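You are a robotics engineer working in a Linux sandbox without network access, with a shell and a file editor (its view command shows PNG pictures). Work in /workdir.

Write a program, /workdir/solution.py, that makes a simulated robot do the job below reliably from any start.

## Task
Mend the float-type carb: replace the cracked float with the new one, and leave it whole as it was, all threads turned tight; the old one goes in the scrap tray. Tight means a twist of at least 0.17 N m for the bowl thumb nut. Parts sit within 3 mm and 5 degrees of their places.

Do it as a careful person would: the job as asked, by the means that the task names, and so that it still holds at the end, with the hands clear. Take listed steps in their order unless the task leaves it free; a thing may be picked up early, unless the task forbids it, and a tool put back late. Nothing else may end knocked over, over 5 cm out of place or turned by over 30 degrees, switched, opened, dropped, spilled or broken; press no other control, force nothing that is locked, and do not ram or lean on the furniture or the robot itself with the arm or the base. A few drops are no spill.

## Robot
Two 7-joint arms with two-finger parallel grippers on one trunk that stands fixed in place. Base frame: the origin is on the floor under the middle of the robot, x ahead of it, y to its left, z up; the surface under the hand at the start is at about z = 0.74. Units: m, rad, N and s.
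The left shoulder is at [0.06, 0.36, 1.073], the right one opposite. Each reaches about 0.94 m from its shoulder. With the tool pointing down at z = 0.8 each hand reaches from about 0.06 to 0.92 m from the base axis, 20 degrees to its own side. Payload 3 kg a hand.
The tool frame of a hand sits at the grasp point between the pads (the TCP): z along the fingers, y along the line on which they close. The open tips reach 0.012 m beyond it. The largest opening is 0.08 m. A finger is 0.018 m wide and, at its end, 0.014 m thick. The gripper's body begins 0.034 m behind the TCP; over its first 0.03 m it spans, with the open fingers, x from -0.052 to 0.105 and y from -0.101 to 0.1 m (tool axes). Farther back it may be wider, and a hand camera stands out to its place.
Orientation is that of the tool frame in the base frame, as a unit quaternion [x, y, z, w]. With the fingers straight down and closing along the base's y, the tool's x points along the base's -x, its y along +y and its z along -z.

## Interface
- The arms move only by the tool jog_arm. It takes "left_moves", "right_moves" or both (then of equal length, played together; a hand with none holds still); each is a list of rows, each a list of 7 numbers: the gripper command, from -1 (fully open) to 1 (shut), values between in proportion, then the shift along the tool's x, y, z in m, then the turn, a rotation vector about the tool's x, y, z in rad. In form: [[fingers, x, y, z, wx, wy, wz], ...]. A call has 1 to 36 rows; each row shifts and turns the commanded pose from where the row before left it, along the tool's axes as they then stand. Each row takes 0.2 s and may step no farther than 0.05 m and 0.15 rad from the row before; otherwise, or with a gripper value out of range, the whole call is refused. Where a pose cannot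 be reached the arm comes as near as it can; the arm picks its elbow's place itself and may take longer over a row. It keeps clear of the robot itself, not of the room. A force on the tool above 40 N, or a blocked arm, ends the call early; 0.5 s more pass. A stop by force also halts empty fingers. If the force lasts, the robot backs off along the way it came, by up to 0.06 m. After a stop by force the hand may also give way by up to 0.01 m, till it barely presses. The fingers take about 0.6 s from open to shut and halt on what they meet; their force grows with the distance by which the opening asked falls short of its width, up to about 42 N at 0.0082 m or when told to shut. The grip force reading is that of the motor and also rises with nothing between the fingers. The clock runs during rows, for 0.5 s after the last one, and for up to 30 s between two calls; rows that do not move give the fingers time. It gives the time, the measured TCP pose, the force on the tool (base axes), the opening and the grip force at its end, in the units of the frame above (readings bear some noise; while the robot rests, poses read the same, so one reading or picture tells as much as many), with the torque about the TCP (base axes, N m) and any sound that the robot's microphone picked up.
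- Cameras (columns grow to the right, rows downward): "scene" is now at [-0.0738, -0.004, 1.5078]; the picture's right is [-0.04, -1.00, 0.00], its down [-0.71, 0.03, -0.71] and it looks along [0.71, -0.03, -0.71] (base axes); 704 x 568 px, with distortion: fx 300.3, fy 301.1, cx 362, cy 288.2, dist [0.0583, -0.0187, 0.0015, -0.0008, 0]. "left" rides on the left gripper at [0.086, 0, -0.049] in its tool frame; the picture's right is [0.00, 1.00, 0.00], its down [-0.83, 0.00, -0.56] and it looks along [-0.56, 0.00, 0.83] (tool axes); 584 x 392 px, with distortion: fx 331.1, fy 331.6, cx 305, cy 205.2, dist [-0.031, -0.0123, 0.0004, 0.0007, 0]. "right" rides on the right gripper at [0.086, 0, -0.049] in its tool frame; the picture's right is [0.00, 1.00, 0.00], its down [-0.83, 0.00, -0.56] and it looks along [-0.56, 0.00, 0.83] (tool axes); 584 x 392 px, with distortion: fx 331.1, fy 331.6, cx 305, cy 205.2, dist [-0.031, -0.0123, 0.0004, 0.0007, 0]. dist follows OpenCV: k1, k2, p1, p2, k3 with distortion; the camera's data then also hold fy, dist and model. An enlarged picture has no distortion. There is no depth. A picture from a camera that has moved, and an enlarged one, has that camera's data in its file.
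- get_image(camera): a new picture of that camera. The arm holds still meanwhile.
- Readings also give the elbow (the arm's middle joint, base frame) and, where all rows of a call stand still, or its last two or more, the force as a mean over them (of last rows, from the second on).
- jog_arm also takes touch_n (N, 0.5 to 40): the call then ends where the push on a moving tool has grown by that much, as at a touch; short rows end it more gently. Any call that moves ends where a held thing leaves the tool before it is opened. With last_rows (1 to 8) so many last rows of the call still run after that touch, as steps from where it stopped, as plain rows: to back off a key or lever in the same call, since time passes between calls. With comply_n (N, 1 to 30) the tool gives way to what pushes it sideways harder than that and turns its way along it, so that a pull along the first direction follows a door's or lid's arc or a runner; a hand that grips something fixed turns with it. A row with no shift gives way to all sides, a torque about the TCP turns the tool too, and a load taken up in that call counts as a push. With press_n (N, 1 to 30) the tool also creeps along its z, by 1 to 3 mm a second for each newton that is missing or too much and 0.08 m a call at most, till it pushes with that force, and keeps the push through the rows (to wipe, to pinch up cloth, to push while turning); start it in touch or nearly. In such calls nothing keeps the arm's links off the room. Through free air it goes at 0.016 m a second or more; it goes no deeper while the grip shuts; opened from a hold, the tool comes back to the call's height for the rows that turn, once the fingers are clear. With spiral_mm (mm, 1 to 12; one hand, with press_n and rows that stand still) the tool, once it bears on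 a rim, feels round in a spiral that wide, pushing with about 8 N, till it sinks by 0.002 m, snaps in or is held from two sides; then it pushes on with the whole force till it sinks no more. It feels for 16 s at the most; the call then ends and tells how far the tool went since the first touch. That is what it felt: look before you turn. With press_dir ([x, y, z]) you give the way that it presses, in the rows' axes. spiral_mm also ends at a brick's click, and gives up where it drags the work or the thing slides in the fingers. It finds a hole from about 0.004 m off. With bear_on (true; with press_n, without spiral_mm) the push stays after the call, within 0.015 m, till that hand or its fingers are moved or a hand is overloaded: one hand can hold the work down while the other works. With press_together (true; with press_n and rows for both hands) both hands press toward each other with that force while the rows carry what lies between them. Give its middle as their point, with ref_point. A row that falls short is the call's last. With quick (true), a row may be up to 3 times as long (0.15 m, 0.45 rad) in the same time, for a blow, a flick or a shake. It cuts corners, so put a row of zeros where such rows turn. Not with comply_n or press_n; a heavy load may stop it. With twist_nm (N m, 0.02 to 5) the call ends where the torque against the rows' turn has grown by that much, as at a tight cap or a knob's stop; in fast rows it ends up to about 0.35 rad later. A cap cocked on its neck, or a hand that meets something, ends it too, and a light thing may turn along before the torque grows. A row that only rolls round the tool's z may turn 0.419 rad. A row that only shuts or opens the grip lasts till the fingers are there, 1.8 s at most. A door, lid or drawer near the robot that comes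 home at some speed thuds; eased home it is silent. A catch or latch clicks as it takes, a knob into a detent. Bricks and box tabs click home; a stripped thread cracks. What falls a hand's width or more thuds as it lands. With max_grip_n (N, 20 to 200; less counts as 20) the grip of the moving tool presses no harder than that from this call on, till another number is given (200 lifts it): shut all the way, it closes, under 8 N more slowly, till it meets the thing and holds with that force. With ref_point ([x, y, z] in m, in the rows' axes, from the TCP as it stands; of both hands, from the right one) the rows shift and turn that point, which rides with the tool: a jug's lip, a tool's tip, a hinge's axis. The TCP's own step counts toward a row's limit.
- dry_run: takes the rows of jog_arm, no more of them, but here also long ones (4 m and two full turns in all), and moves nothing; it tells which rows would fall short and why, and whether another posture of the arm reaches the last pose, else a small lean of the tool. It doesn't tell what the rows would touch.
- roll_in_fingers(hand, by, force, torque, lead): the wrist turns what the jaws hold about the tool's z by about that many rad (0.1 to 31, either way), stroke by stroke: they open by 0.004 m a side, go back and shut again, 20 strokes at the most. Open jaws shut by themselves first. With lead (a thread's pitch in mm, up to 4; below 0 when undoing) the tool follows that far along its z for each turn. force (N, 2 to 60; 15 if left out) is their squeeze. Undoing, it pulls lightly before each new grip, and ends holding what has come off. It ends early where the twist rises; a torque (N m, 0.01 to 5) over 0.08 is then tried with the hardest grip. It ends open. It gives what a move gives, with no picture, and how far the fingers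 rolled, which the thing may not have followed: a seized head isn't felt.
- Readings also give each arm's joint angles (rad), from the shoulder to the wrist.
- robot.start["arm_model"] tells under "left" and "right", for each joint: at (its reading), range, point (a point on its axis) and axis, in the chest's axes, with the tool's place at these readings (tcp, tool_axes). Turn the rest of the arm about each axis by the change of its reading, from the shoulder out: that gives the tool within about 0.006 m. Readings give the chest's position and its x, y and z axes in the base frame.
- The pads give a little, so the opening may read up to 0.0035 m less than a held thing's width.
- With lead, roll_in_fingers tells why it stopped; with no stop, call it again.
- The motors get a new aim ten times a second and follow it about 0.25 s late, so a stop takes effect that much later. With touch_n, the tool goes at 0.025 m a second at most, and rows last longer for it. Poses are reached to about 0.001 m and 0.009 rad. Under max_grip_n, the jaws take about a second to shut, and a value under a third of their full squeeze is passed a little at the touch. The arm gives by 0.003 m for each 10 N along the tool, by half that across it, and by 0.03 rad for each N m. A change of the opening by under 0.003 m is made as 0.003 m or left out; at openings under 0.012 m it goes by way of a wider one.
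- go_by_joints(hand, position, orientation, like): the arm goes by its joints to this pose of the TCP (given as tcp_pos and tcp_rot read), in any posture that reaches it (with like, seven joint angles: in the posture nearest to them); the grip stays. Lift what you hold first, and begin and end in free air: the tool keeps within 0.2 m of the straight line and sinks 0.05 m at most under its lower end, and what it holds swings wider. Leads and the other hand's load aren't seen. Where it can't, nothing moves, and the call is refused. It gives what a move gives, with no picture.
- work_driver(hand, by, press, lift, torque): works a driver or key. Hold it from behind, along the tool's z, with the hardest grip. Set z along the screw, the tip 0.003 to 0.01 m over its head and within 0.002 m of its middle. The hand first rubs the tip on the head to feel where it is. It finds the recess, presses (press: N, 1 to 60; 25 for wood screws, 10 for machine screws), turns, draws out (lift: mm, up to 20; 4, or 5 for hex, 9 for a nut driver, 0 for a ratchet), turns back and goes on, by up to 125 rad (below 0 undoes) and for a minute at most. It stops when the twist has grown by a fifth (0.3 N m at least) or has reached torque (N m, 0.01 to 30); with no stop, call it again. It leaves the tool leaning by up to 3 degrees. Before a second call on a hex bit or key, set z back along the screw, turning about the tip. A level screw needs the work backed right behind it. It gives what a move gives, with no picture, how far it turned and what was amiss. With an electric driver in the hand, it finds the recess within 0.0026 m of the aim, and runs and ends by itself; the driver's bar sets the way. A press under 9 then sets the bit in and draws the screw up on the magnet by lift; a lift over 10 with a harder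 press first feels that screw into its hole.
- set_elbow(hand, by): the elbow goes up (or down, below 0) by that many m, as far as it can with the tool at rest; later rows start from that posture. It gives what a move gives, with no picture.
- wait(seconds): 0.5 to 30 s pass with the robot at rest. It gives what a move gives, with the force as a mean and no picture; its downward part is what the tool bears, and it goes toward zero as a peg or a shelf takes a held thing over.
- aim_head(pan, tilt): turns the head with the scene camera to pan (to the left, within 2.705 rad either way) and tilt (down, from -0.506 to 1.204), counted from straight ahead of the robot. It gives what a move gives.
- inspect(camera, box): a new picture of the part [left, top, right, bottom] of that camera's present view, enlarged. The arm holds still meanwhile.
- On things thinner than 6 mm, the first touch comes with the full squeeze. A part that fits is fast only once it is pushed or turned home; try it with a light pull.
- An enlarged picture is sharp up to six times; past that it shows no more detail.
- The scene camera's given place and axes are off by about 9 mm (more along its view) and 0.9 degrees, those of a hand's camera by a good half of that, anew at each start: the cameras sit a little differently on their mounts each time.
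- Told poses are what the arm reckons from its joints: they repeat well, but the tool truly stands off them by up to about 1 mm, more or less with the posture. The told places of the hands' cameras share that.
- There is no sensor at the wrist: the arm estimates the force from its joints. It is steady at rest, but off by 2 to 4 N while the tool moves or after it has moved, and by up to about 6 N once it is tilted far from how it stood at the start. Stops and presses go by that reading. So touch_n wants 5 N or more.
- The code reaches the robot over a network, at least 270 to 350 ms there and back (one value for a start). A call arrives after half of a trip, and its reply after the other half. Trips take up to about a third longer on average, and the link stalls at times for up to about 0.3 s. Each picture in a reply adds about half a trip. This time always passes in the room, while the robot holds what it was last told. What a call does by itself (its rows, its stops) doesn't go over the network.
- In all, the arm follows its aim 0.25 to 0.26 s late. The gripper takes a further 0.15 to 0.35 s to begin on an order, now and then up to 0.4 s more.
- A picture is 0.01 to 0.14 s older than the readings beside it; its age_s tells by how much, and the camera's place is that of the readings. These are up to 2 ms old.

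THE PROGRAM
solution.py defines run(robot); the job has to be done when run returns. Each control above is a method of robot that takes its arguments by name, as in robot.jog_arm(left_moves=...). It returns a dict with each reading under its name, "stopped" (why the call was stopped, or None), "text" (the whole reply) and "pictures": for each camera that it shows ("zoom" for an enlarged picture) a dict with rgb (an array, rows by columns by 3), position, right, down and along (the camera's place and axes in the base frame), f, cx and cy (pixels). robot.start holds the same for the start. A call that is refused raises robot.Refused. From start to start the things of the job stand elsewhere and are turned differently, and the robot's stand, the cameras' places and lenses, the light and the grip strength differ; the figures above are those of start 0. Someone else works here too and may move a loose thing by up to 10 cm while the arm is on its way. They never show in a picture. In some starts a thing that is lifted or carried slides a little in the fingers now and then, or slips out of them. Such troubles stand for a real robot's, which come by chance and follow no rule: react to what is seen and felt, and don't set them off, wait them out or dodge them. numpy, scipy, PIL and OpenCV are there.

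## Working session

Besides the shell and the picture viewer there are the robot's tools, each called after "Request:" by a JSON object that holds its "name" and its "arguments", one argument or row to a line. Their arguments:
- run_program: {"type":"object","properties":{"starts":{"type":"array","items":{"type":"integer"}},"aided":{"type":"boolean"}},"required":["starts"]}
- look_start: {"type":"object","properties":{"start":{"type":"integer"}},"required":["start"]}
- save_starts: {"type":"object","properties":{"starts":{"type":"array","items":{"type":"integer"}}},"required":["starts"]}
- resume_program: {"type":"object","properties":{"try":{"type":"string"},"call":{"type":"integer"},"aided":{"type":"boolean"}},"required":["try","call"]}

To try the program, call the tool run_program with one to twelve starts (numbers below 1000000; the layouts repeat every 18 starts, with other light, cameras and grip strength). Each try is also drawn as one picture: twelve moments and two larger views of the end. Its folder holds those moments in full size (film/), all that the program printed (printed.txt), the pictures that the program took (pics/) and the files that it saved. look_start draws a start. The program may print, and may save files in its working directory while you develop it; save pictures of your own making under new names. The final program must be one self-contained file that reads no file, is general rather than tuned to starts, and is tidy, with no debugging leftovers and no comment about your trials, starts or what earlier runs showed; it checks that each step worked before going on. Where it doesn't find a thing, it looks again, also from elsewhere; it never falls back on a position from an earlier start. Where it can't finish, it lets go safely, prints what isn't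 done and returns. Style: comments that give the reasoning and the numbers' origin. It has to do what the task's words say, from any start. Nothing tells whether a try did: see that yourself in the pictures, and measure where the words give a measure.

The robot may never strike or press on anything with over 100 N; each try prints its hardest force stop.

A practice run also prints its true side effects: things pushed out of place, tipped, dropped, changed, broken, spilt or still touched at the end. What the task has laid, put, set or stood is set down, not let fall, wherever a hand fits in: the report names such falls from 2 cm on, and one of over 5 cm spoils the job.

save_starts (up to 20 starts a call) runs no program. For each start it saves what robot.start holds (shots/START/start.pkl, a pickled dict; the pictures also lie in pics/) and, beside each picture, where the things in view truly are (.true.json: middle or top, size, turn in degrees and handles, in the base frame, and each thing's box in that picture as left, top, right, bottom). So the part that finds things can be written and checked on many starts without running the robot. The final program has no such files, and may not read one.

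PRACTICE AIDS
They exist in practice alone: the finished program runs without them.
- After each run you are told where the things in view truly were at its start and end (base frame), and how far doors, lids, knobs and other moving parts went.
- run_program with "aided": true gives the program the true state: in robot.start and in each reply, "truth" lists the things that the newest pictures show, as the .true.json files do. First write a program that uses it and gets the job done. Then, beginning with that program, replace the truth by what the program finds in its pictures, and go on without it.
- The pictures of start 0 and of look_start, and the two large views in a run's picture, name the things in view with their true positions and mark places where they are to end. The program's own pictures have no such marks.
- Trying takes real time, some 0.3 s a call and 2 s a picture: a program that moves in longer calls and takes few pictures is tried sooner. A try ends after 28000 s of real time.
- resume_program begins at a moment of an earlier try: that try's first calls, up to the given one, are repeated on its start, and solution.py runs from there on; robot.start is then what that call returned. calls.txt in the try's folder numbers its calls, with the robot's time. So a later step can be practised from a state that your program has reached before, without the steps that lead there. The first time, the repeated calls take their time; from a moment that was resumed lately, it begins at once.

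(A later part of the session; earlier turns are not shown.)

View /workdir/pics/s.png

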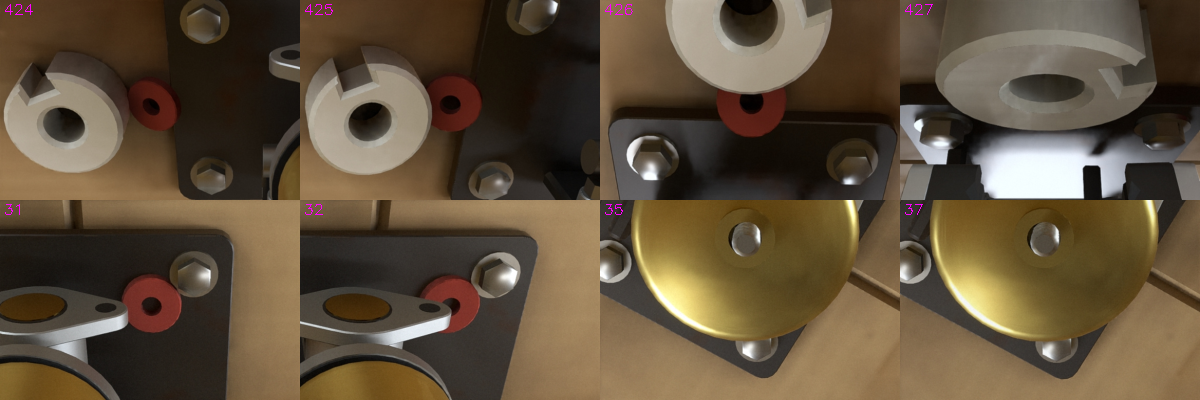

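```bash
cd /workdir && wc -l dev/main.py && sed -n 1,420p dev/main.py
```

```text
1320 dev/main.py
"""Replaces the cracked float of a float-type carb."""
from dataclasses import dataclass
from itertools import product
from typing import Callable, Optional

import cv2
import numpy as np
from scipy.optimize import least_squares
from scipy.spatial.transform import Rotation as Rot

MM = 0.001
UP = np.array([0.0, 0.0, 1.0])
DOWN = Rot.from_quat([0, 1, 0, 0])

TIP = 0.0123
TRAVEL = 0.16
TILTS = (-0.5, 0.87)
STUD_TIP = 0.108
THREAD_START = 0.1065
PITCH = 0.001
KEY_TOP = 0.078
PLATE = (-0.042, 0.046, 0.060, 0.006)
TRAY_SIDE, TRAY_RIM, TRAY_FLOOR = 0.098, 0.028, 0.004


class Stuck(Exception):
    """A step that cannot be finished."""


class Dropped(Exception):
    """The held part has left the fingers."""


def ramp(value, zero, one):
    return np.clip((value - zero) / (one - zero), 0, 1)


def wrap(angle):
    return (angle + np.pi) % (2 * np.pi) - np.pi


def about_z(angle):
    return Rot.from_rotvec(np.multiply.outer(angle, UP))


def leaning(direction, angle):
    """The turn that leans the vertical by an angle toward a direction."""
    return Rot.from_rotvec(angle * np.array([-np.sin(direction), np.cos(direction), 0]))


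def frame_of(axis):
    return leaning(np.arctan2(axis[1], axis[0]), np.arccos(np.clip(axis[2], -1, 1)))


def orientation(yaw, tilt=0.0):
    return about_z(yaw) * DOWN * Rot.from_rotvec([0, tilt, 0])


def at(xy, z):
    xy = np.asarray(xy, float)[..., :2]
    return np.concatenate([xy, np.full(xy.shape[:-1] + (1,), z)], -1)


def apart(a, b):
    return np.linalg.norm(np.asarray(a)[..., :2] - np.asarray(b)[..., :2], axis=-1)


def grid(centre, half, step):
    a = np.arange(-half, half + step / 2, step)
    return np.stack(np.meshgrid(centre[0] + a, centre[1] + a, indexing='ij'), -1)


def circle(radius, count=36):
    a = np.linspace(0, 2 * np.pi, count, endpoint=False)
    return radius * np.c_[np.cos(a), np.sin(a), 0 * a]


def polyline(corners, step):
    """Points along a chain of straight edges, and the edges' directions there."""
    points, tangents = [], []
    for a, b in zip(np.array(corners[:-1], float), np.array(corners[1:], float)):
        length = np.linalg.norm(b - a)
        points.append(np.linspace(a, b, int(length / step) + 2))
        tangents.append(np.tile((b - a) / length, (len(points[-1]), 1)))
    return np.concatenate(points), np.concatenate(tangents)


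def rectangle(x0, x1, half_y, z):
    return [(x0, -half_y, z), (x1, -half_y, z), (x1, half_y, z), (x0, half_y, z), (x0, -half_y, z)]


# ---------------------------------------------------------------- the parts

def is_white(light, red, yellow):
    return ramp(red + yellow, -0.08, -0.22) * ramp(red, 0.1, 0.0)


def is_red(light, red, yellow):
    return ramp(red, 0.25, 0.45) * ramp(yellow - red, 0.0, -0.3)


def is_brass(light, red, yellow):
    return ramp(yellow, 0.15, 0.35) * ramp(red, 0.6, 0.45)


def is_shiny_brass(light, red, yellow):
    return np.maximum(is_brass(light, red, yellow), ramp(light, 0.2, 0.4) * ramp(yellow - red, -0.05, 0.05))


def is_brown(light, red, yellow):
    return ramp(red, 0.03, 0.1) * ramp(red, 0.4, 0.3) * ramp(yellow - red, 0.15, 0.08)


SMOOTH, SHARP, FAINT = 0, 1, 2


@dataclass(eq=False)
class Part:
    name: str
    profile: np.ndarray
    rings: tuple
    colour: Callable
    reversible: bool
    width: float
    grip: float
    seat: float
    guided: float
    pos: Optional[np.ndarray] = None
    notch: float = 0.0
    disturbed: bool = False

    def __post_init__(self):
        self.axis = UP
        self.profile = np.array(self.profile) * [MM, MM, 1]
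        self.rings = np.array(self.rings) * MM
        self.radius, self.height = self.profile[:, :2].max(0)
        self.band = self.profile[self.profile[:, 0] == self.radius, 1]
        self.waist = self.band.mean()

    @property
    def upright(self):
        return self.axis is UP

    @property
    def middle(self):
        return self.pos + self.waist * self.axis

    @property
    def base(self):
        """The place under the middle, as low as the part reaches."""
        return self.middle - self.depth(self.axis) * UP

    def depth(self, axis):
        """How far the part reaches below its middle when its axis points that way."""
        r, z, _ = self.profile.T
        return (r * np.hypot(*axis[:2]) - (z - self.waist) * axis[2]).max()

    def outline(self, eye):
        """Points and directions of the edges that an eye sees; all in the part's own frame."""
        run = np.diff(self.profile[:, :2], axis=0)
        normals = np.r_[[[0, 0]], run[:, ::-1] * [1, -1], [[0, 0]]]
        edges = []
        for i, (r, z, kind) in enumerate(self.profile):
            out = circle(1, max(40, int(2 * np.pi * r / (1.2 * MM))))
            ring = r * out + z * UP
            a, b = (((eye - ring) * (n[0] * out + n[1] * UP)).sum(1) > 0 for n in normals[i:i + 2])
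            seen = ((a | b) if kind == SHARP else (a ^ b)) & (kind != FAINT)
            edges.append((ring[seen], np.cross(UP, out[seen])))
        for (r, low, _), (out, up) in zip(self.profile, run):
            if out == 0 and up > 3 * MM:
                flank, along = polyline([(r, 0, low), (r, 0, low + up)], 1.2 * MM)
                aside = np.arccos(min(r / (np.hypot(*eye[:2]) + 1e-9), 1))
                edges += [(about_z(np.arctan2(eye[1], eye[0]) + a).apply(flank), along) for a in (-aside, aside)]
        points, tangents = map(np.concatenate, zip(*edges))
        rays = eye - points
        share = (np.linspace(*(self.band + [0.5 * MM, -0.5 * MM]), 5)[:, None] - points[:, 2]) / (rays[:, 2] + 1e-9)
        hidden = ((share > 0) & (apart(points + share[..., None] * rays, [0, 0]) < self.radius - 0.5 * MM)).any(0)
        return points[~hidden], tangents[~hidden]


def make_parts():
    nut = Part('thumb nut', [(3.3, 0, SHARP), (6.3, 0, SHARP), (6.3, 5, FAINT), (12.1, 5, SHARP), (12.1, 14, SHARP),
                             (3.3, 14, SHARP)],
               ((12.1, 14), (3.3, 14)), is_shiny_brass, False, 0.0232, 0.0135, 0.100, STUD_TIP)
    washer = Part('fibre washer', [(3.3, 0, SHARP), (9.8, 0, SHARP), (9.8, 4, SHARP), (3.3, 4, SHARP)],
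                  ((9.8, 4), (3.3, 4)), is_red, True, 0.0187, TIP, 0.0965, STUD_TIP)
    bowl = Part('float bowl', [(23.7, 0, SHARP), (26.7, 0, SHARP), (26.7, 32.1, SMOOTH), (26.2, 33.8, SMOOTH),
                               (25, 35, SMOOTH), (23.3, 35.5, SMOOTH), (6, 35.5, FAINT), (6, 38, FAINT),
                               (3.7, 38, SHARP)],
                ((26.4, 33), (3.7, 38)), is_shiny_brass, False, 0.0529, 0.030, 0.058, STUD_TIP - 0.035)
    old, new = (Part(name, [(7, 1.7, SHARP), (8.7, 0, FAINT), (18.3, 0, SMOOTH), (20, 1.7, SMOOTH), (20, 17.3, SMOOTH),
                            (18.3, 19, SMOOTH), (8.7, 19, FAINT), (7, 17.3, SHARP)],
                     ((19.5, 18), (7, 17.3)), colour, True, 0.0387, 0.020, 0.062, 0.095)
                for name, colour in (('cracked float', is_brown), ('new float', is_white)))
    return nut, washer, bowl, old, new


# ---------------------------------------------------------------- seeing

class View:
    """A picture with the geometry of its camera."""

    def __init__(self, picture, tool=Rot.identity(), mount=np.zeros(6), wood=None):
        self.picture, self.tool, self.wood = picture, tool, wood
        self.image = picture['rgb'].astype(np.float32)
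        self.focal = np.array([picture['f'], picture.get('fy', picture['f'])])
        self.remount(mount)

    def remount(self, mount):
        """Corrects the told camera pose by a shift and a turn, both in the tool's axes."""
        told = np.array([self.picture[key] for key in ('right', 'down', 'along')]).T
        self.eye = self.picture['position'] + self.tool.apply(mount[:3])
        self.axes = Rot.from_rotvec(self.tool.apply(mount[3:])).as_matrix() @ told

    def local(self, points):
        return (points - self.eye) @ self.axes

    def scale(self, point):
        """Pixels per metre at a point."""
        return self.focal[0] / max(self.local(point)[2], 0.03)

    def project(self, points):
        local = self.local(points)
        x, y = (np.clip(local[..., i] / np.maximum(local[..., 2], MM), -1.6, 1.6) for i in (0, 1))
        k1, k2, p1, p2, k3 = self.picture.get('dist', [0] * 5)
        rr = x * x + y * y
        k = 1 + rr * (k1 + rr * (k2 + rr * k3))
        bent = np.stack([x * k + 2 * p1 * x * y + p2 * (rr + 2 * x * x),
                         y * k + 2 * p2 * x * y + p1 * (rr + 2 * y * y)], -1)
        return bent * self.focal + [self.picture['cx'], self.picture['cy']]

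    def inside(self, pixels, margin=2):
        return ((pixels > margin) & (pixels < np.array(self.image.shape[1::-1]) - 1 - margin)).all(-1)

    def sample(self, pixels, image=None):
        return cv2.remap(self.image if image is None else image, pixels.astype(np.float32), None,
                         cv2.INTER_LINEAR, borderMode=cv2.BORDER_REPLICATE)

    def normals(self, points, tangents):
        """The pixels of edge points, and the edges' normals in the picture."""
        pixels = self.project(points)
        along = self.project(points + 0.1 * MM * tangents) - pixels
        return pixels, along[:, ::-1] * [-1, 1] / (np.linalg.norm(along, axis=1, keepdims=True) + 1e-9)

    def learn_wood(self, around):
        pixels = self.project(at(grid(around, 0.25, 0.005), around[2]))
        self.wood = np.median(np.log(self.sample(pixels) + 8)[self.inside(pixels)], axis=0)

    def colours(self, points):
        """Lightness, redness and yellowness at a 2-D array of points, against those of the bench."""
        r, g, b = np.moveaxis(np.log(self.sample(self.project(points)) + 8) - self.wood, -1, 0)
        return (r + g + b) / 3, r - g, g - b


def ring_mean(field, inner, outer, step):
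    """The mean of a map over a ring round each of its cells."""
    reach = np.linalg.norm(grid((0, 0), int(outer / step) * step, step), axis=-1)
    kernel = (reach >= inner) & (reach <= outer)
    return cv2.filter2D(field.astype(np.float32), -1, kernel / kernel.sum(), borderType=cv2.BORDER_CONSTANT)


def edge_field(image, blur, seen=True):
    """The picture's edges as complex numbers: length up to 1, angle twice that of the edge's normal."""
    first, second = np.gradient(cv2.GaussianBlur(image, (0, 0), blur), axis=(0, 1))
    power = (first ** 2 + second ** 2).sum(-1)
    return ((first + 1j * second) ** 2).sum(-1) / (power + 4 * np.median(power[seen]) + 1) * seen


def ring_match(view, cells, z, radius, step):
    """For each cell of a level grid: how well the picture's edges run along a circle round it (up to 1)."""
    pixels = view.project(at(cells, z))
    seen = view.inside(pixels)
    if not seen.any():
        return np.zeros(seen.shape)
    edge = edge_field(view.sample(pixels), 1.0, seen)
    offset = grid((0, 0), int(radius / step) + 2, 1) @ [1, 1j]
    kernel = np.maximum(0, 1 - abs(abs(offset) - radius / step))
    kernel = kernel / kernel.sum() * np.exp(2j * np.angle(offset))
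    return sum(cv2.filter2D(f(edge).astype(np.float32), -1, f(kernel), borderType=cv2.BORDER_CONSTANT)
               for f in (np.real, np.imag))


def peaks(score, cells, count, spacing):
    score = score.copy()
    for _ in range(count):
        best = np.unravel_index(score.argmax(), score.shape)
        yield score[best], cells[best]
        score[apart(cells, cells[best]) < spacing] = -1


@dataclass
class Sighting:
    pos: np.ndarray
    axis: np.ndarray
    edges: float
    hole: float
    colour: float


def fit(view, part, pos, spread, axis=UP):
    """Draws the part's outline onto the picture's edges."""
    frame, waist = frame_of(axis), part.waist * UP
    points, tangents = part.outline(frame.inv().apply(view.eye - pos))
    tangents, middle = frame.apply(tangents), pos + part.waist * axis
    unit = max(1.0, 0.45 * MM * view.scale(middle))
    image = cv2.GaussianBlur(view.image, (0, 0), 0.7 * unit)
    prior = np.array(spread, float) ** -2

    def placed(pose, local):
        return middle + pose[:3] + (frame * Rot.from_rotvec([*pose[3:], 0])).apply(local - waist)

    pose, row = np.zeros(5), np.arange(len(points))
    for window in (3.0, 2.0, 1.5, 1.5):
        pixels, normals = view.normals(placed(pose, points), tangents)
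        slope = np.stack([((view.project(placed(pose + 1e-5 * e, points)) - pixels) * normals).sum(1) / (1e-5 * unit)
                          for e in np.eye(5)], 1)
        steps = np.arange(-window - 1, window + 1.1, 0.5)
        strips = view.sample(pixels[:, None] + unit * steps[:, None] * normals[:, None], image)
        edge = np.linalg.norm(np.gradient(strips, 0.5, axis=1), axis=2)
        inner = edge[:, 1:-1]
        merit = (inner >= edge[:, :-2]) * (inner > edge[:, 2:]) * np.sqrt(inner) \
            * np.exp(-0.5 * (steps[1:-1] / window) ** 2)
        best = merit.argmax(1) + 1
        before, peak, after = (edge[row, best + i] for i in (-1, 0, 1))
        offset = steps[best] + 0.25 * (before - after) / np.minimum(before - 2 * peak + after, -1e-6)
        seen = view.inside(pixels)
        trust = seen * (merit.max(1) > 0) * peak ** 2 / (peak ** 2 + 9)
        change = np.zeros(5)
        for tolerance in np.geomspace(window, 0.7, 6):
            weight = trust / (1 + ((offset - slope @ change) / tolerance) ** 2) ** 2 / 9
            change = np.linalg.solve(slope.T @ (weight[:, None] * slope) + np.diag(prior),
                                     slope.T @ (weight * offset) - prior * pose)
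        pose = pose + change
    close = np.exp(-(offset - slope @ change) ** 4)
    found, along = pixels + unit * offset[:, None] * normals, unit * normals[:, ::-1] * [-1, 1]
    ahead, behind = view.sample(np.stack([found + 0.5 * along, found - 0.5 * along]), image)
    askew = ((ahead - behind) ** 2).sum(1)
    parallel = np.maximum(peak ** 2 - askew, 0) / (peak ** 2 + askew + 1e-6)
    face = placed(pose, circle(0.7 * part.radius) + waist + 0.8 * axis[2] * (part.band[1] * UP - waist))
    shown = view.inside(view.project(face))
    colour = (part.colour(*view.colours(face[None]))[0] * shown).sum() / max(shown.sum(), 1)
    match = trust * close * parallel
    edges = match.sum() / max(seen.sum(), len(seen) / 2)
    hole = match[apart(points, [0, 0]) < part.profile[-1, 0] + 0.1 * MM]
    foot = placed(pose, np.zeros(3))
    return Sighting(foot, placed(pose, UP) - foot, edges, hole.mean() if len(hole) > 30 else edges, colour)


FIXED = 1e-5
STANDING = (3 * MM, 3 * MM, FIXED, FIXED, FIXED)
UPRIGHT = (3 * MM, 3 * MM, 3 * MM, FIXED, FIXED)
ON_STUD = (0.4 * MM, 0.4 * MM, MM, 0.03, 0.03)
LOOSE = (3 * MM, 3 * MM, 2 * MM, 0.1, 0.1)
AXES = [leaning(direction, np.radians(degrees)).apply(UP)
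        for degrees, count in ((0, 1), (18, 6), (40, 12), (65, 18), (90, 24), (115, 18), (140, 12), (162, 6), (180, 1))
        for direction in np.linspace(0, 2 * np.pi, count, endpoint=False)]


def best_of(sightings, least=0.55, hole_weight=0.0):
    return max((s for s in sightings if s.edges > least and s.colour > 0.4),
               key=lambda s: s.edges + hole_weight * (s.hole - s.edges), default=None)


def guesses(view, part, around, radius, allowed):
    """The likeliest places for the foot of an upright part within a radius of a place."""
    cells = grid(around, radius + part.radius, MM)
    score = np.mean([ring_match(view, cells, around[2] + height, r, MM) for r, height in part.rings], 0)
    score *= (apart(cells, around) <= radius) & allowed(cells)
    return [at(xy, around[2]) for value, xy in peaks(score, cells, 8, 0.005) if value > 0.25]


def patches(view, part, around, radius, allowed):
    """Places with a patch of the part's colour and size, the likeliest first."""
    step = part.radius / 8
    cells = grid(around, radius, step)
    points = at(cells, around[2] + part.waist)
    colour = part.colour(*view.colours(points)) * view.inside(view.project(points))
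    score = (ring_mean(colour, 0, 0.8 * part.radius, step) * allowed(cells)
             * (1 - ring_mean(colour, 1.4 * part.radius, 1.9 * part.radius, step)) ** 2)
    return [at(xy, around[2]) for value, xy in peaks(score, cells, 4, 2 * part.radius) if value > 0.3]


def locate(view, part, poses, radius, spread):
    """The part in one of these poses (foot and axis), shifted sideways by up to a radius."""
    field = edge_field(view.image, max(0.7, 0.6 * MM * view.scale(poses[0][0])))
    field = np.dstack([field.real, field.imag]).astype(np.float32)
    shifts = at(grid((0, 0), radius, MM), 0).reshape(-1, 3)
    found = []
    for pos, axis in poses:
        frame, middle = frame_of(axis), pos + part.waist * axis
        points, tangents = part.outline(frame.inv().apply(view.eye - pos))
        pixels, normals = view.normals(pos + frame.apply(points), frame.apply(tangents))
        doubled = (normals @ [1j, 1]) ** 2
        samples = view.sample(pixels + (view.project(middle + shifts) - view.project(middle))[:, None], field)
        score = (samples[..., 0] @ doubled.real + samples[..., 1] @ doubled.imag) / len(pixels)
        found += [(value, pos + shift, axis) for value, shift in peaks(score, shifts, 3, 0.003)]
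    sightings = [fit(view, part, pos, spread, axis) for _, pos, axis in sorted(found, key=lambda f: -f[0])[:10]]
    if spread is not LOOSE:
        return best_of(sightings, 0.45)
    sightings += [fit(view, part, s.pos + part.height * s.axis, spread, -s.axis) for s in sightings]
    return best_of((fit(view, part, s.pos, spread, s.axis) for s in sightings), 0.45, hole_weight=0.4)


def resting_poses(part, place):
    """The poses in which a part may lie with its lowest point at a place."""
    return [(place + part.depth(axis) * UP - part.waist * axis, axis)
            for axis in AXES if axis[2] > -0.1 or not part.reversible]


def crossing(eyes, points):
    """Where the lines of sight to two points meet, and by how much they miss each other."""
    rays = np.subtract(points, eyes)
    lengths = np.linalg.lstsq(rays.T * [1, -1], eyes[1] - eyes[0], rcond=None)[0]
    a, b = eyes + rays * lengths[:, None]
    return (a + b) / 2, np.linalg.norm(a - b)


def notch_direction(view, part, pos):
    """The direction in which a float's notch points."""
    points, tangents = polyline(rectangle(0.0133, 0.019, 0.0048, 0.0173)[2:] + [(0.019, -0.0048, 0.0173)], MM)
```

```bash
cd /workdir && sed -n 420,880p dev/main.py
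```

```text
    points, tangents = polyline(rectangle(0.0133, 0.019, 0.0048, 0.0173)[2:] + [(0.019, -0.0048, 0.0173)], MM)
    image = cv2.GaussianBlur(view.image, (0, 0), max(0.8, 0.3 * MM * view.scale(pos)))

    def match(angle):
        turn = about_z(angle)
        pixels, normals = view.normals(pos + turn.apply(points), turn.apply(tangents))
        ahead, behind = view.sample(np.stack([pixels + normals, pixels - normals]), image)
        return (np.sqrt(np.linalg.norm(ahead - behind, axis=1)) * view.inside(pixels)).mean()

    return max(np.radians(np.arange(0, 360, 0.5)), key=match)


def plate_direction(view, carb):
    """The direction of the carb's front: the turn at which the black plate's borders run straight."""
    corners, offsets = rectangle(*PLATE), np.arange(-6, 6.1, 0.5)[:, None, None] * MM

    def match(angle):
        score = 0.0
        for border in zip(corners, corners[1:]):
            points, tangents = (about_z(angle).apply(a) for a in polyline(border, 2 * MM))
            light = view.colours(carb + points + offsets * np.cross(tangents, UP))[0]
            score += np.clip(light[2:] - light[:-2], 0, 0.6).mean(1).max()
        return score

    return max(np.radians(np.arange(90, 270, 0.5)), key=match)


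def find_carbs(view, around, half):
    """Places that look like the carb, best first: a brass bowl over a black plate amid bare wood."""
    step = 0.002
    cells = grid(around, half + 0.1, step)
    light, red, yellow = view.colours(at(cells, around[2]))
    seen = view.inside(view.project(at(cells, around[2])))
    plate = ramp(light, -0.4, -0.7) * ramp(red, 0.25, 0.1) * seen
    wood = ramp(abs(red), 0.15, 0.08) * ramp(abs(yellow), 0.25, 0.15) * ramp(light, -0.7, -0.4) * seen
    bowl = is_brass(*view.colours(at(cells, around[2] + 0.08)))
    score = (ring_mean(plate, 0.03, 0.055, step) * ring_mean(wood, 0.08, 0.1, step)
             * ring_mean(bowl, 0, 0.025, step) * (apart(cells, around) < half))
    return [at(xy, around[2]) for value, xy in peaks(score, cells, 3, 0.08) if value > 0.03]


def find_tray(view, around, half):
    """Middle and turn of the red square tray that is nearest to a place."""
    step = 0.002
    cells = grid(around, half, step)
    rim = at(cells, around[2] + TRAY_RIM)
    seen = view.inside(view.project(rim))
    red = ((is_red(*view.colours(rim)) > 0.5) & seen).astype(np.uint8)
    red = cv2.morphologyEx(red, cv2.MORPH_OPEN, np.ones((2, 2)))
    found = []
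    for contour in cv2.findContours(red, cv2.RETR_EXTERNAL, cv2.CHAIN_APPROX_NONE)[0]:
        corners = cells[contour[:, 0, 1], contour[:, 0, 0]].astype(np.float32)
        middle, sides, degrees = cv2.minAreaRect(corners)
        if 0.085 < min(sides) and max(sides) < 0.14 and cv2.contourArea(corners) > 0.6 * TRAY_SIDE ** 2:
            found.append((at(middle, around[2]), np.radians(degrees)))
    return min(found, key=lambda tray: apart(tray[0], around), default=None)


def bare_room(view, cells, z, step):
    """For each cell: how far bare bench reaches round it."""
    points = at(cells, z)
    light, red, yellow = (cv2.GaussianBlur(c, (0, 0), 1.0) for c in view.colours(points))
    bare = ((np.hypot(*np.gradient(light)) < 0.05) & (abs(red) < 0.15) & (abs(yellow) < 0.25) & (light > -0.8)
            & view.inside(view.project(points)))
    return cv2.distanceTransform(np.pad(bare, 1).astype(np.uint8), cv2.DIST_L2, 5)[1:-1, 1:-1] * step


def stereo(a, b, table):
    """Points that stand above the bench, from two pictures taken side by side."""
    base = np.linalg.norm(b.eye - a.eye)
    right = (b.eye - a.eye) / base
    down = np.cross(a.axes[:, 2], right)
    down /= np.linalg.norm(down)
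    focal = a.focal[0]
    u, v = np.meshgrid(np.arange(-430, 300) / focal, np.arange(-205, 190) / focal)
    rays = u[..., None] * right + v[..., None] * down + np.cross(right, down)
    pixels = a.project(a.eye + rays)
    pair = a.sample(pixels).astype(np.uint8), b.sample(b.project(b.eye + rays)).astype(np.uint8)
    matcher = cv2.StereoSGBM_create(16, 112, 7, P1=1200, P2=4800, disp12MaxDiff=1, uniquenessRatio=10,
                                    speckleWindowSize=120, speckleRange=2, mode=cv2.STEREO_SGBM_MODE_HH)
    shift = matcher.compute(*pair) / 16
    points = a.eye + rays * (focal * base / np.maximum(shift, 1))[..., None]

    def detail(image):
        return cv2.blur(abs(cv2.GaussianBlur(image, (0, 0), 1.2) - cv2.GaussianBlur(image, (0, 0), 5)).mean(2), (7, 7))

    own = a.sample(pixels)
    on_bench = a.eye + rays * ((table - a.eye[2]) / rays[..., 2:])
    matched, as_bench = (detail(own - b.sample(b.project(places))) for places in (points, on_bench))
    as_finger = detail(own - b.sample(pixels))
    valid = (shift > 16) & a.inside(pixels) & b.inside(b.project(points))
    counts, levels = np.histogram(points[valid, 2] - table, np.arange(-0.02, 0.021, 0.002))
    points = points[valid & (matched < 0.6 * detail(own)) & (np.minimum(as_bench, as_finger) > 1.5 * matched + 0.8)]
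    points[:, 2] -= levels[counts.argmax()] + 0.001
    points = points[(points[:, 2] > table + 0.012) & (points[:, 2] < table + 0.2)]
    boxes, counts = np.unique(np.round(points / 0.006), axis=0, return_counts=True)
    return boxes[counts >= 6] * 0.006


# ---------------------------------------------------------------- moving

def clearance(points, pos, rot, opening):
    """The least distance from the points to the hand, on its way in along the fingers."""
    x, y, z = rot.inv().apply(points[apart(points, pos) < 0.25] - pos).T
    jaw = opening / 2
    boxes = ((-0.009, 0.009, jaw, jaw + 0.015, TIP), (-0.012, 0.012, jaw, jaw + 0.027, -0.004),
             (-0.028, 0.028, -1, 0.102, -0.034), (-0.052, 0, -1, 0.016, -0.043),
             (0.072, 0.108, -1, 0.014, -0.048), (0, 0.108, -1, 0.014, -0.066), (-0.05, 0.05, -1, 0.05, -0.11))
    least = 1.0
    for x0, x1, y0, y1, front in boxes:
        gap = np.stack([np.maximum(x0 - x, x - x1), np.maximum(y0 - abs(y), abs(y) - y1), z - front])
        distance = np.linalg.norm(np.maximum(gap, 0), axis=0) + np.minimum(gap.max(0), 0)
        least = distance.min(initial=least)
    return least


def finger_depth(tilt):
    """How far a finger's lowest corner lies under the TCP."""
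    return TIP * np.cos(tilt) + 0.009 * abs(np.sin(tilt))


def grasp_point(part, yaw, tilt):
    if part.upright:
        return part.pos + (part.grip - TIP + finger_depth(tilt)) * UP
    pos = part.middle - 0.007 * orientation(yaw, tilt).apply(UP)
    return at(pos, max(pos[2], part.base[2] + finger_depth(tilt) + MM))


def best_release(part, axis):
    """For a part held with that axis: the quarter turns off upright at which it can be set down, and the tilt."""
    upright = np.arctan2(axis[0], -axis[2])
    for quarters in (0, 1, -1, 2):
        for flip in (0, np.pi)[:1 + part.reversible]:
            wanted = wrap(upright + flip + quarters * np.pi / 2)
            if TILTS[0] - 0.25 < wanted < TILTS[1] + 0.25:
                return abs(quarters), round(np.clip(wanted, *TILTS), 3)


class Hand:
    """One arm with its gripper and camera."""

    def __init__(self, robot, name):
        self.robot, self.name = robot, name
        self.side = 1 if name == 'left' else -1
        self.reading = start = robot.start
        self.shoulder = np.add(start['chest position'], start['arm_model'][name]['point'][0])
        self.yaws = sorted((1.0 * self.side, -3.8 * self.side))
        self.aim = (self.yaw, 0.0)
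        self.fingers, self.load = -1.0, None
        self.mount, self.calibrated, self.wood = np.zeros(6), False, None
        self.lens = dict(start['pictures'][name])
        self.lens['position'] = self.lens['position'] - self.pos
        self.lens_rot = self.rot

    @property
    def pos(self):
        return np.array(self.reading[self.name + '_tcp_pos'])

    @property
    def rot(self):
        return Rot.from_quat(self.reading[self.name + '_tcp_rot'])

    @property
    def yaw(self):
        x, y, _ = self.rot.apply([0, 1, 0])
        middle = np.mean(self.yaws)
        return middle + wrap(np.arctan2(-x, y) - middle)

    @property
    def width(self):
        return self.reading[self.name + '_gripper_width']

    def within_turn(self, yaw):
        """The same direction as a yaw that the wrist can take, or None."""
        yaw = np.mean(self.yaws) + wrap(yaw - np.mean(self.yaws))
        return yaw if self.yaws[0] - 0.3 <= yaw <= self.yaws[1] + 0.3 else None

    def reaches(self, pos, rot=DOWN):
        axis = rot.apply(UP)
        wrist = pos - 0.207 * axis - self.shoulder
        along = wrist @ axis
        return np.hypot(along, np.linalg.norm(wrist - along * axis) - 0.088) < 0.712

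    def nearest(self, pos):
        pos = np.array(pos)
        while not self.reaches(pos) and apart(pos, self.shoulder) > 0.5:
            pos[:2] += 0.005 * (self.shoulder - pos)[:2] / apart(pos, self.shoulder)
        return pos

    def call(self, tool, **arguments):
        self.reading = getattr(self.robot, tool)(**arguments)
        if self.load and not self.holds(self.load):
            self.load = None
            raise Dropped
        return self.reading

    def moves(self, rows):
        return {self.name + '_moves': [[self.fingers, *map(float, row)] for row in rows]}

    def play(self, rows, **options):
        """Plays rows of shift and turn; False if they were stopped."""
        return not any(self.call('jog_arm', **self.moves(rows[first:first + 36]), **options)['stopped']
                       for first in range(0, len(rows), 36))

    def route(self, pos, yaw, tilt, pace=0.04, turn=0.145):
        """The rows that lead straight to a pose."""
        swing = yaw - self.yaw
        upright = about_z(-self.yaw) * self.rot
        lean = (upright.inv() * orientation(0.0, tilt)).as_rotvec()
        way = pos - self.pos
        way[abs(way) < 0.5 * MM] = 0
        lean[abs(lean) < 0.007] = 0
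        swing *= abs(swing) > 0.007
        count = int(max(np.linalg.norm(way) / pace, (abs(swing) + np.linalg.norm(lean)) / turn)) + 1
        share = np.linspace(0, 1, count + 1)
        rots = about_z(self.yaw + share * swing) * upright * Rot.from_rotvec(np.outer(share, lean))
        back = rots[:-1].inv()
        return np.c_[back.apply(way / count), (back * rots[1:]).as_rotvec()]

    def can_go(self, pos, yaw, tilt):
        return 'fall short' not in self.robot.dry_run(**self.moves(self.route(pos, yaw, tilt, 0.08, 0.3)))['text']

    def go(self, pos, yaw=None, tilt=0.0, pace=0.04, **options):
        if yaw is not None:
            self.aim = (yaw, tilt)
        return self.play(self.route(pos, *self.aim, pace), **options)

    def feel_to(self, pos):
        """Goes there unless something is in the way."""
        for _ in range(2):
            if self.go(pos, touch_n=8) or np.linalg.norm(self.pos - pos) < MM:
                return True
        return False

    def touch_down(self, depth, force=6):
        return not self.go(self.pos - depth * UP, pace=1.2 * MM, touch_n=force)

    def settle(self, pos):
        back = self.rot.inv()
        for _ in range(6):
            error = pos - self.pos
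            off = abs(error) > 0.3 * MM
            if not off.any():
                break
            self.play(np.c_[back.apply([3 * MM * off, (0.7 * error - 3 * MM) * off]), np.zeros((2, 3))])

    def rise(self, z):
        if self.pos[2] < z - 0.003:
            self.go(at(self.pos, z))

    def set_opening(self, opening):
        self.fingers = float(np.clip(1 - opening / 0.04, -1, 1))

    def jaws(self, opening, **options):
        self.load = None
        self.set_opening(opening)
        self.play(np.zeros((2, 6)), **options)

    def holds(self, part):
        return abs(self.width - part.width) < 0.002

    def roll(self, angle, pitch=0.0, pace=0.4, **options):
        """Turns clockwise about the fingers' axis, following a thread of that pitch."""
        count = int(np.ceil(abs(angle) / pace - 1e-6)) or 1
        done = self.play([[0, 0, pitch * angle / count / (2 * np.pi), 0, 0, angle / count]] * count, **options)
        self.aim = (self.yaw, 0.0)
        return done

    def look(self, point=None, half=None):
        """The camera's whole picture, or an enlarged square round a point."""
        if point is None:
            picture = self.robot.get_image(camera=self.name)['pictures'][self.name]
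        else:
            turn = self.rot * self.lens_rot.inv()
            lens = {**self.lens, **{key: turn.apply(self.lens[key]) for key in ('position', 'right', 'down', 'along')}}
            lens['position'] = lens['position'] + self.pos
            whole = View(lens, self.rot, self.mount)
            size = np.array(whole.image.shape[1::-1])
            reach = np.clip(half * whole.scale(point), 50, 130) * np.array([size[0] / size[1], 1])
            middle = np.clip(whole.project(point), reach, size - reach)
            box = [int(v) for v in (*(middle - reach), *(middle + reach))]
            picture = self.robot.inspect(camera=self.name, box=box)['pictures']['zoom']
        return View(picture, self.rot, self.mount, self.wood)


# ---------------------------------------------------------------- the job

@dataclass
class Hold:
    """How a part sits in the fingers."""
    middle: np.ndarray
    axis: np.ndarray
    notch: float


CALIBRATION = ((0, 0, 0, 0.1), (0.5, 0, 0, 0.1), (1, 0, 0, 0.13), (1, 0.05, 0.05, 0.035), (1, 0.05, -0.05, 0.035),
               (1, 0, 0, 0.024), (0.5, 0, 0, 0.024), (0, 0, 0, 0.024))


def solve_mount(sights, top):
    """The camera's true mount, and the true place of a point seen from several poses."""
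    def misfit(x):
        errors = [x[:3] / 0.008, x[3:6] / 0.01]
        for view, seen in sights:
            view.remount(x[:6])
            due = view.local(at(x[6:], top[2]))
            errors.append([*(due[:2] - seen[:2] * due[2] / seen[2]) / (0.15 * MM), (due[2] - seen[2]) / (0.03 * due[2])])
        return np.concatenate(errors)

    result = least_squares(misfit, np.r_[np.zeros(6), top[:2]], x_scale=MM, loss='soft_l1')
    return result.x[:6], at(result.x[6:], top[2]), abs(result.fun[6:]).max()


class Job:
    def __init__(self, robot):
        self.robot = robot
        self.hands = [Hand(robot, 'right'), Hand(robot, 'left')]
        self.parts = self.nut, self.washer, self.bowl, self.old, self.new = make_parts()
        self.table = 0.74
        self.hand = self.worker = self.carb = self.facing = self.tray = self.hold = None
        self.surveys, self.tried, self.tight = [], [], False

    # ------------------------------------------------ getting about

    def travel(self, pos, yaw=0.0, tilt=0.0):
        hand, level = self.hand, self.table + TRAVEL
        hand.rise(level)
        if pos[2] < level - 0.003 and apart(hand.pos, pos) > 0.003:
            hand.go(at(pos, level), yaw, tilt)
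        if not hand.go(pos, yaw, tilt):
            raise Stuck('the arm was blocked on its way')

    def rest(self, hand):
        hand.rise(self.table + TRAVEL + 0.1)
        hand.go(np.array([0.42, 0.46 * hand.side, self.table + 0.34]), 0.0)

    def use(self, hand):
        if hand is not self.hand:
            if self.hand:
                self.rest(self.hand)
            self.hand = hand
        return hand

    def look_from(self, pos, yaw=0.0):
        hand = self.hand
        self.travel(hand.nearest(pos), hand.within_turn(yaw))
        view = hand.look()
        if hand.wood is None:
            view.learn_wood(at(pos, self.table))
            hand.wood = view.wood
        return view

    def on_carb(self, part):
        return part.pos is not None and apart(part.pos, self.carb) < 0.008

    def in_tray(self, pos):
        return self.tray is not None and abs(about_z(-self.tray[1]).apply(pos - self.tray[0])[:2]).max() < 0.04

    def floor(self, pos):
        x, y, _ = about_z(-self.facing).apply(pos - self.carb)
        on_plate = PLATE[0] < x < PLATE[1] and abs(y) < PLATE[2]
        return self.table + (PLATE[3] if on_plate else TRAY_FLOOR if self.in_tray(pos) else 0)

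    def seat(self, part):
        return self.carb + part.seat * UP

    # ------------------------------------------------ learning the place

    def find_carb(self):
        for hand in self.hands:
            self.rest(hand)
        front = np.array([0.62, 0.0, self.table])
        for pan in (0.0, 0.4, -0.4):
            self.robot.aim_head(pan=pan, tilt=0.85)
            view = View(self.robot.inspect(camera='scene', box=[182, 150, 542, 440])['pictures']['zoom'])
            view.learn_wood(front)
            tray = find_tray(view, front, 0.45)
            for guess in find_carbs(view, front, 0.35):
                self.use(min(self.hands, key=lambda hand: max(apart(hand.shoulder, guess), 0.785)
                             + 0.001 * apart(hand.shoulder, tray[0] if tray else guess)))
                for near in find_carbs(self.look_from(guess + [-0.06, 0, 0.26]), guess, 0.08)[:1]:
                    self.nut.pos = near + self.nut.seat * UP
                    sights = self.calibrate(self.nut)
                    if sights:
                        self.worker, self.tray = self.hand, tray
                        return sights
        raise Stuck('the carb was not found')

    def calibrate(self, part):
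        hand, sights = self.hand, []
        length = part.height * part.axis
        top = part.pos + length
        hand.set_opening(0.08)
        for half_turns, *offset in CALIBRATION:
            yaw = -hand.side * np.pi * half_turns
            pos = top - orientation(yaw).apply(offset)
            pos[2] = max(pos[2], self.table + 0.135)
            hand.go(hand.nearest(pos), yaw)
            view = hand.look(top, 0.045 if len(sights) < 3 else part.radius + 0.015)
            poses = [(top - length + z * MM * UP, part.axis) for z in range(-18, 19, 6)]
            sighting = locate(view, part, poses, 0.035, UPRIGHT)
            if sighting:
                sights.append((view, view.local(sighting.pos + length)))
                hand.mount, top, worst = solve_mount(sights, top)
            elif not sights:
                break
        hand.calibrated = len(sights) >= len(CALIBRATION) - 1 and worst < 5
        if not hand.calibrated:
            hand.mount = np.zeros(6)
            return None
        part.pos = top - length
        return sights

    def measure_carb(self):
        sights, hand, nut = self.find_carb(), self.hand, self.nut
        hand.jaws(0)
        hand.go(nut.pos + (nut.height + TIP + 0.007) * UP)
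        if not hand.touch_down(0.025):
            raise Stuck('the thumb nut was not felt where it was seen')
        hand.mount, top, _ = solve_mount(sights, at(nut.pos, hand.pos[2] - TIP))
        self.table = top[2] - nut.height - nut.seat
        self.carb = at(top, self.table)
        for part in (nut, self.washer, self.bowl, self.old):
            part.pos = self.seat(part)
        hand.set_opening(0.08)
        view = self.look_from(self.carb + [-0.02, 0, 0.24])
        self.facing = plate_direction(view, self.carb)

    def viewpoints(self, last):
        """Places to look from, the likeliest first."""
        if last is not None:
            yield at(last, self.table + TRAVEL), 0.0
            yield at(last, self.table + 0.26) + [-0.12, 0, 0], 0.0
        for x, y, yaw in ((-0.1, 0, 0), (-0.06, 0.16, 0), (-0.06, -0.16, 0), (-0.03, 0, np.pi),
                          (-0.28, 0.15, 0), (-0.28, -0.15, 0), (-0.15, 0.36, 0), (-0.15, -0.36, 0)):
            yield self.carb + [x, y, 0.26], yaw

    def find_tray(self):
        for pos, yaw in self.viewpoints(self.tray[0] if self.tray else None):
            for _ in range(2):
                tray = find_tray(self.look_from(pos + [-0.02, 0, 0.02], yaw), at(pos, self.table), 0.3)
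                if tray is None:
                    break
                self.tray = tray
                pos, yaw = at(tray[0], self.table + TRAVEL), 0.0
                if apart(self.hand.pos, self.hand.nearest(pos)) < 0.05:
                    return
        raise Stuck('the scrap tray was not found')

    def spot_on_stud(self, part, aside):
        """Whether the part is on the stud, and how high."""
        hand = self.use(self.worker)
        self.travel(self.carb + TRAVEL * UP, hand.within_turn(self.facing + aside * hand.side))
        view = hand.look(self.seat(part) + part.height * UP, part.radius + 0.02)
        sighting = best_of((fit(view, part, self.carb + z * UP, ON_STUD)
                            for z in np.arange(part.seat, max(part.guided, part.seat + 0.02) + 0.003, 0.002)), 0.4)
        if sighting:
            part.pos, part.axis = sighting.pos, UP
            if part is self.new:
                part.notch = notch_direction(view, part, sighting.pos)
        return sighting is not None
```

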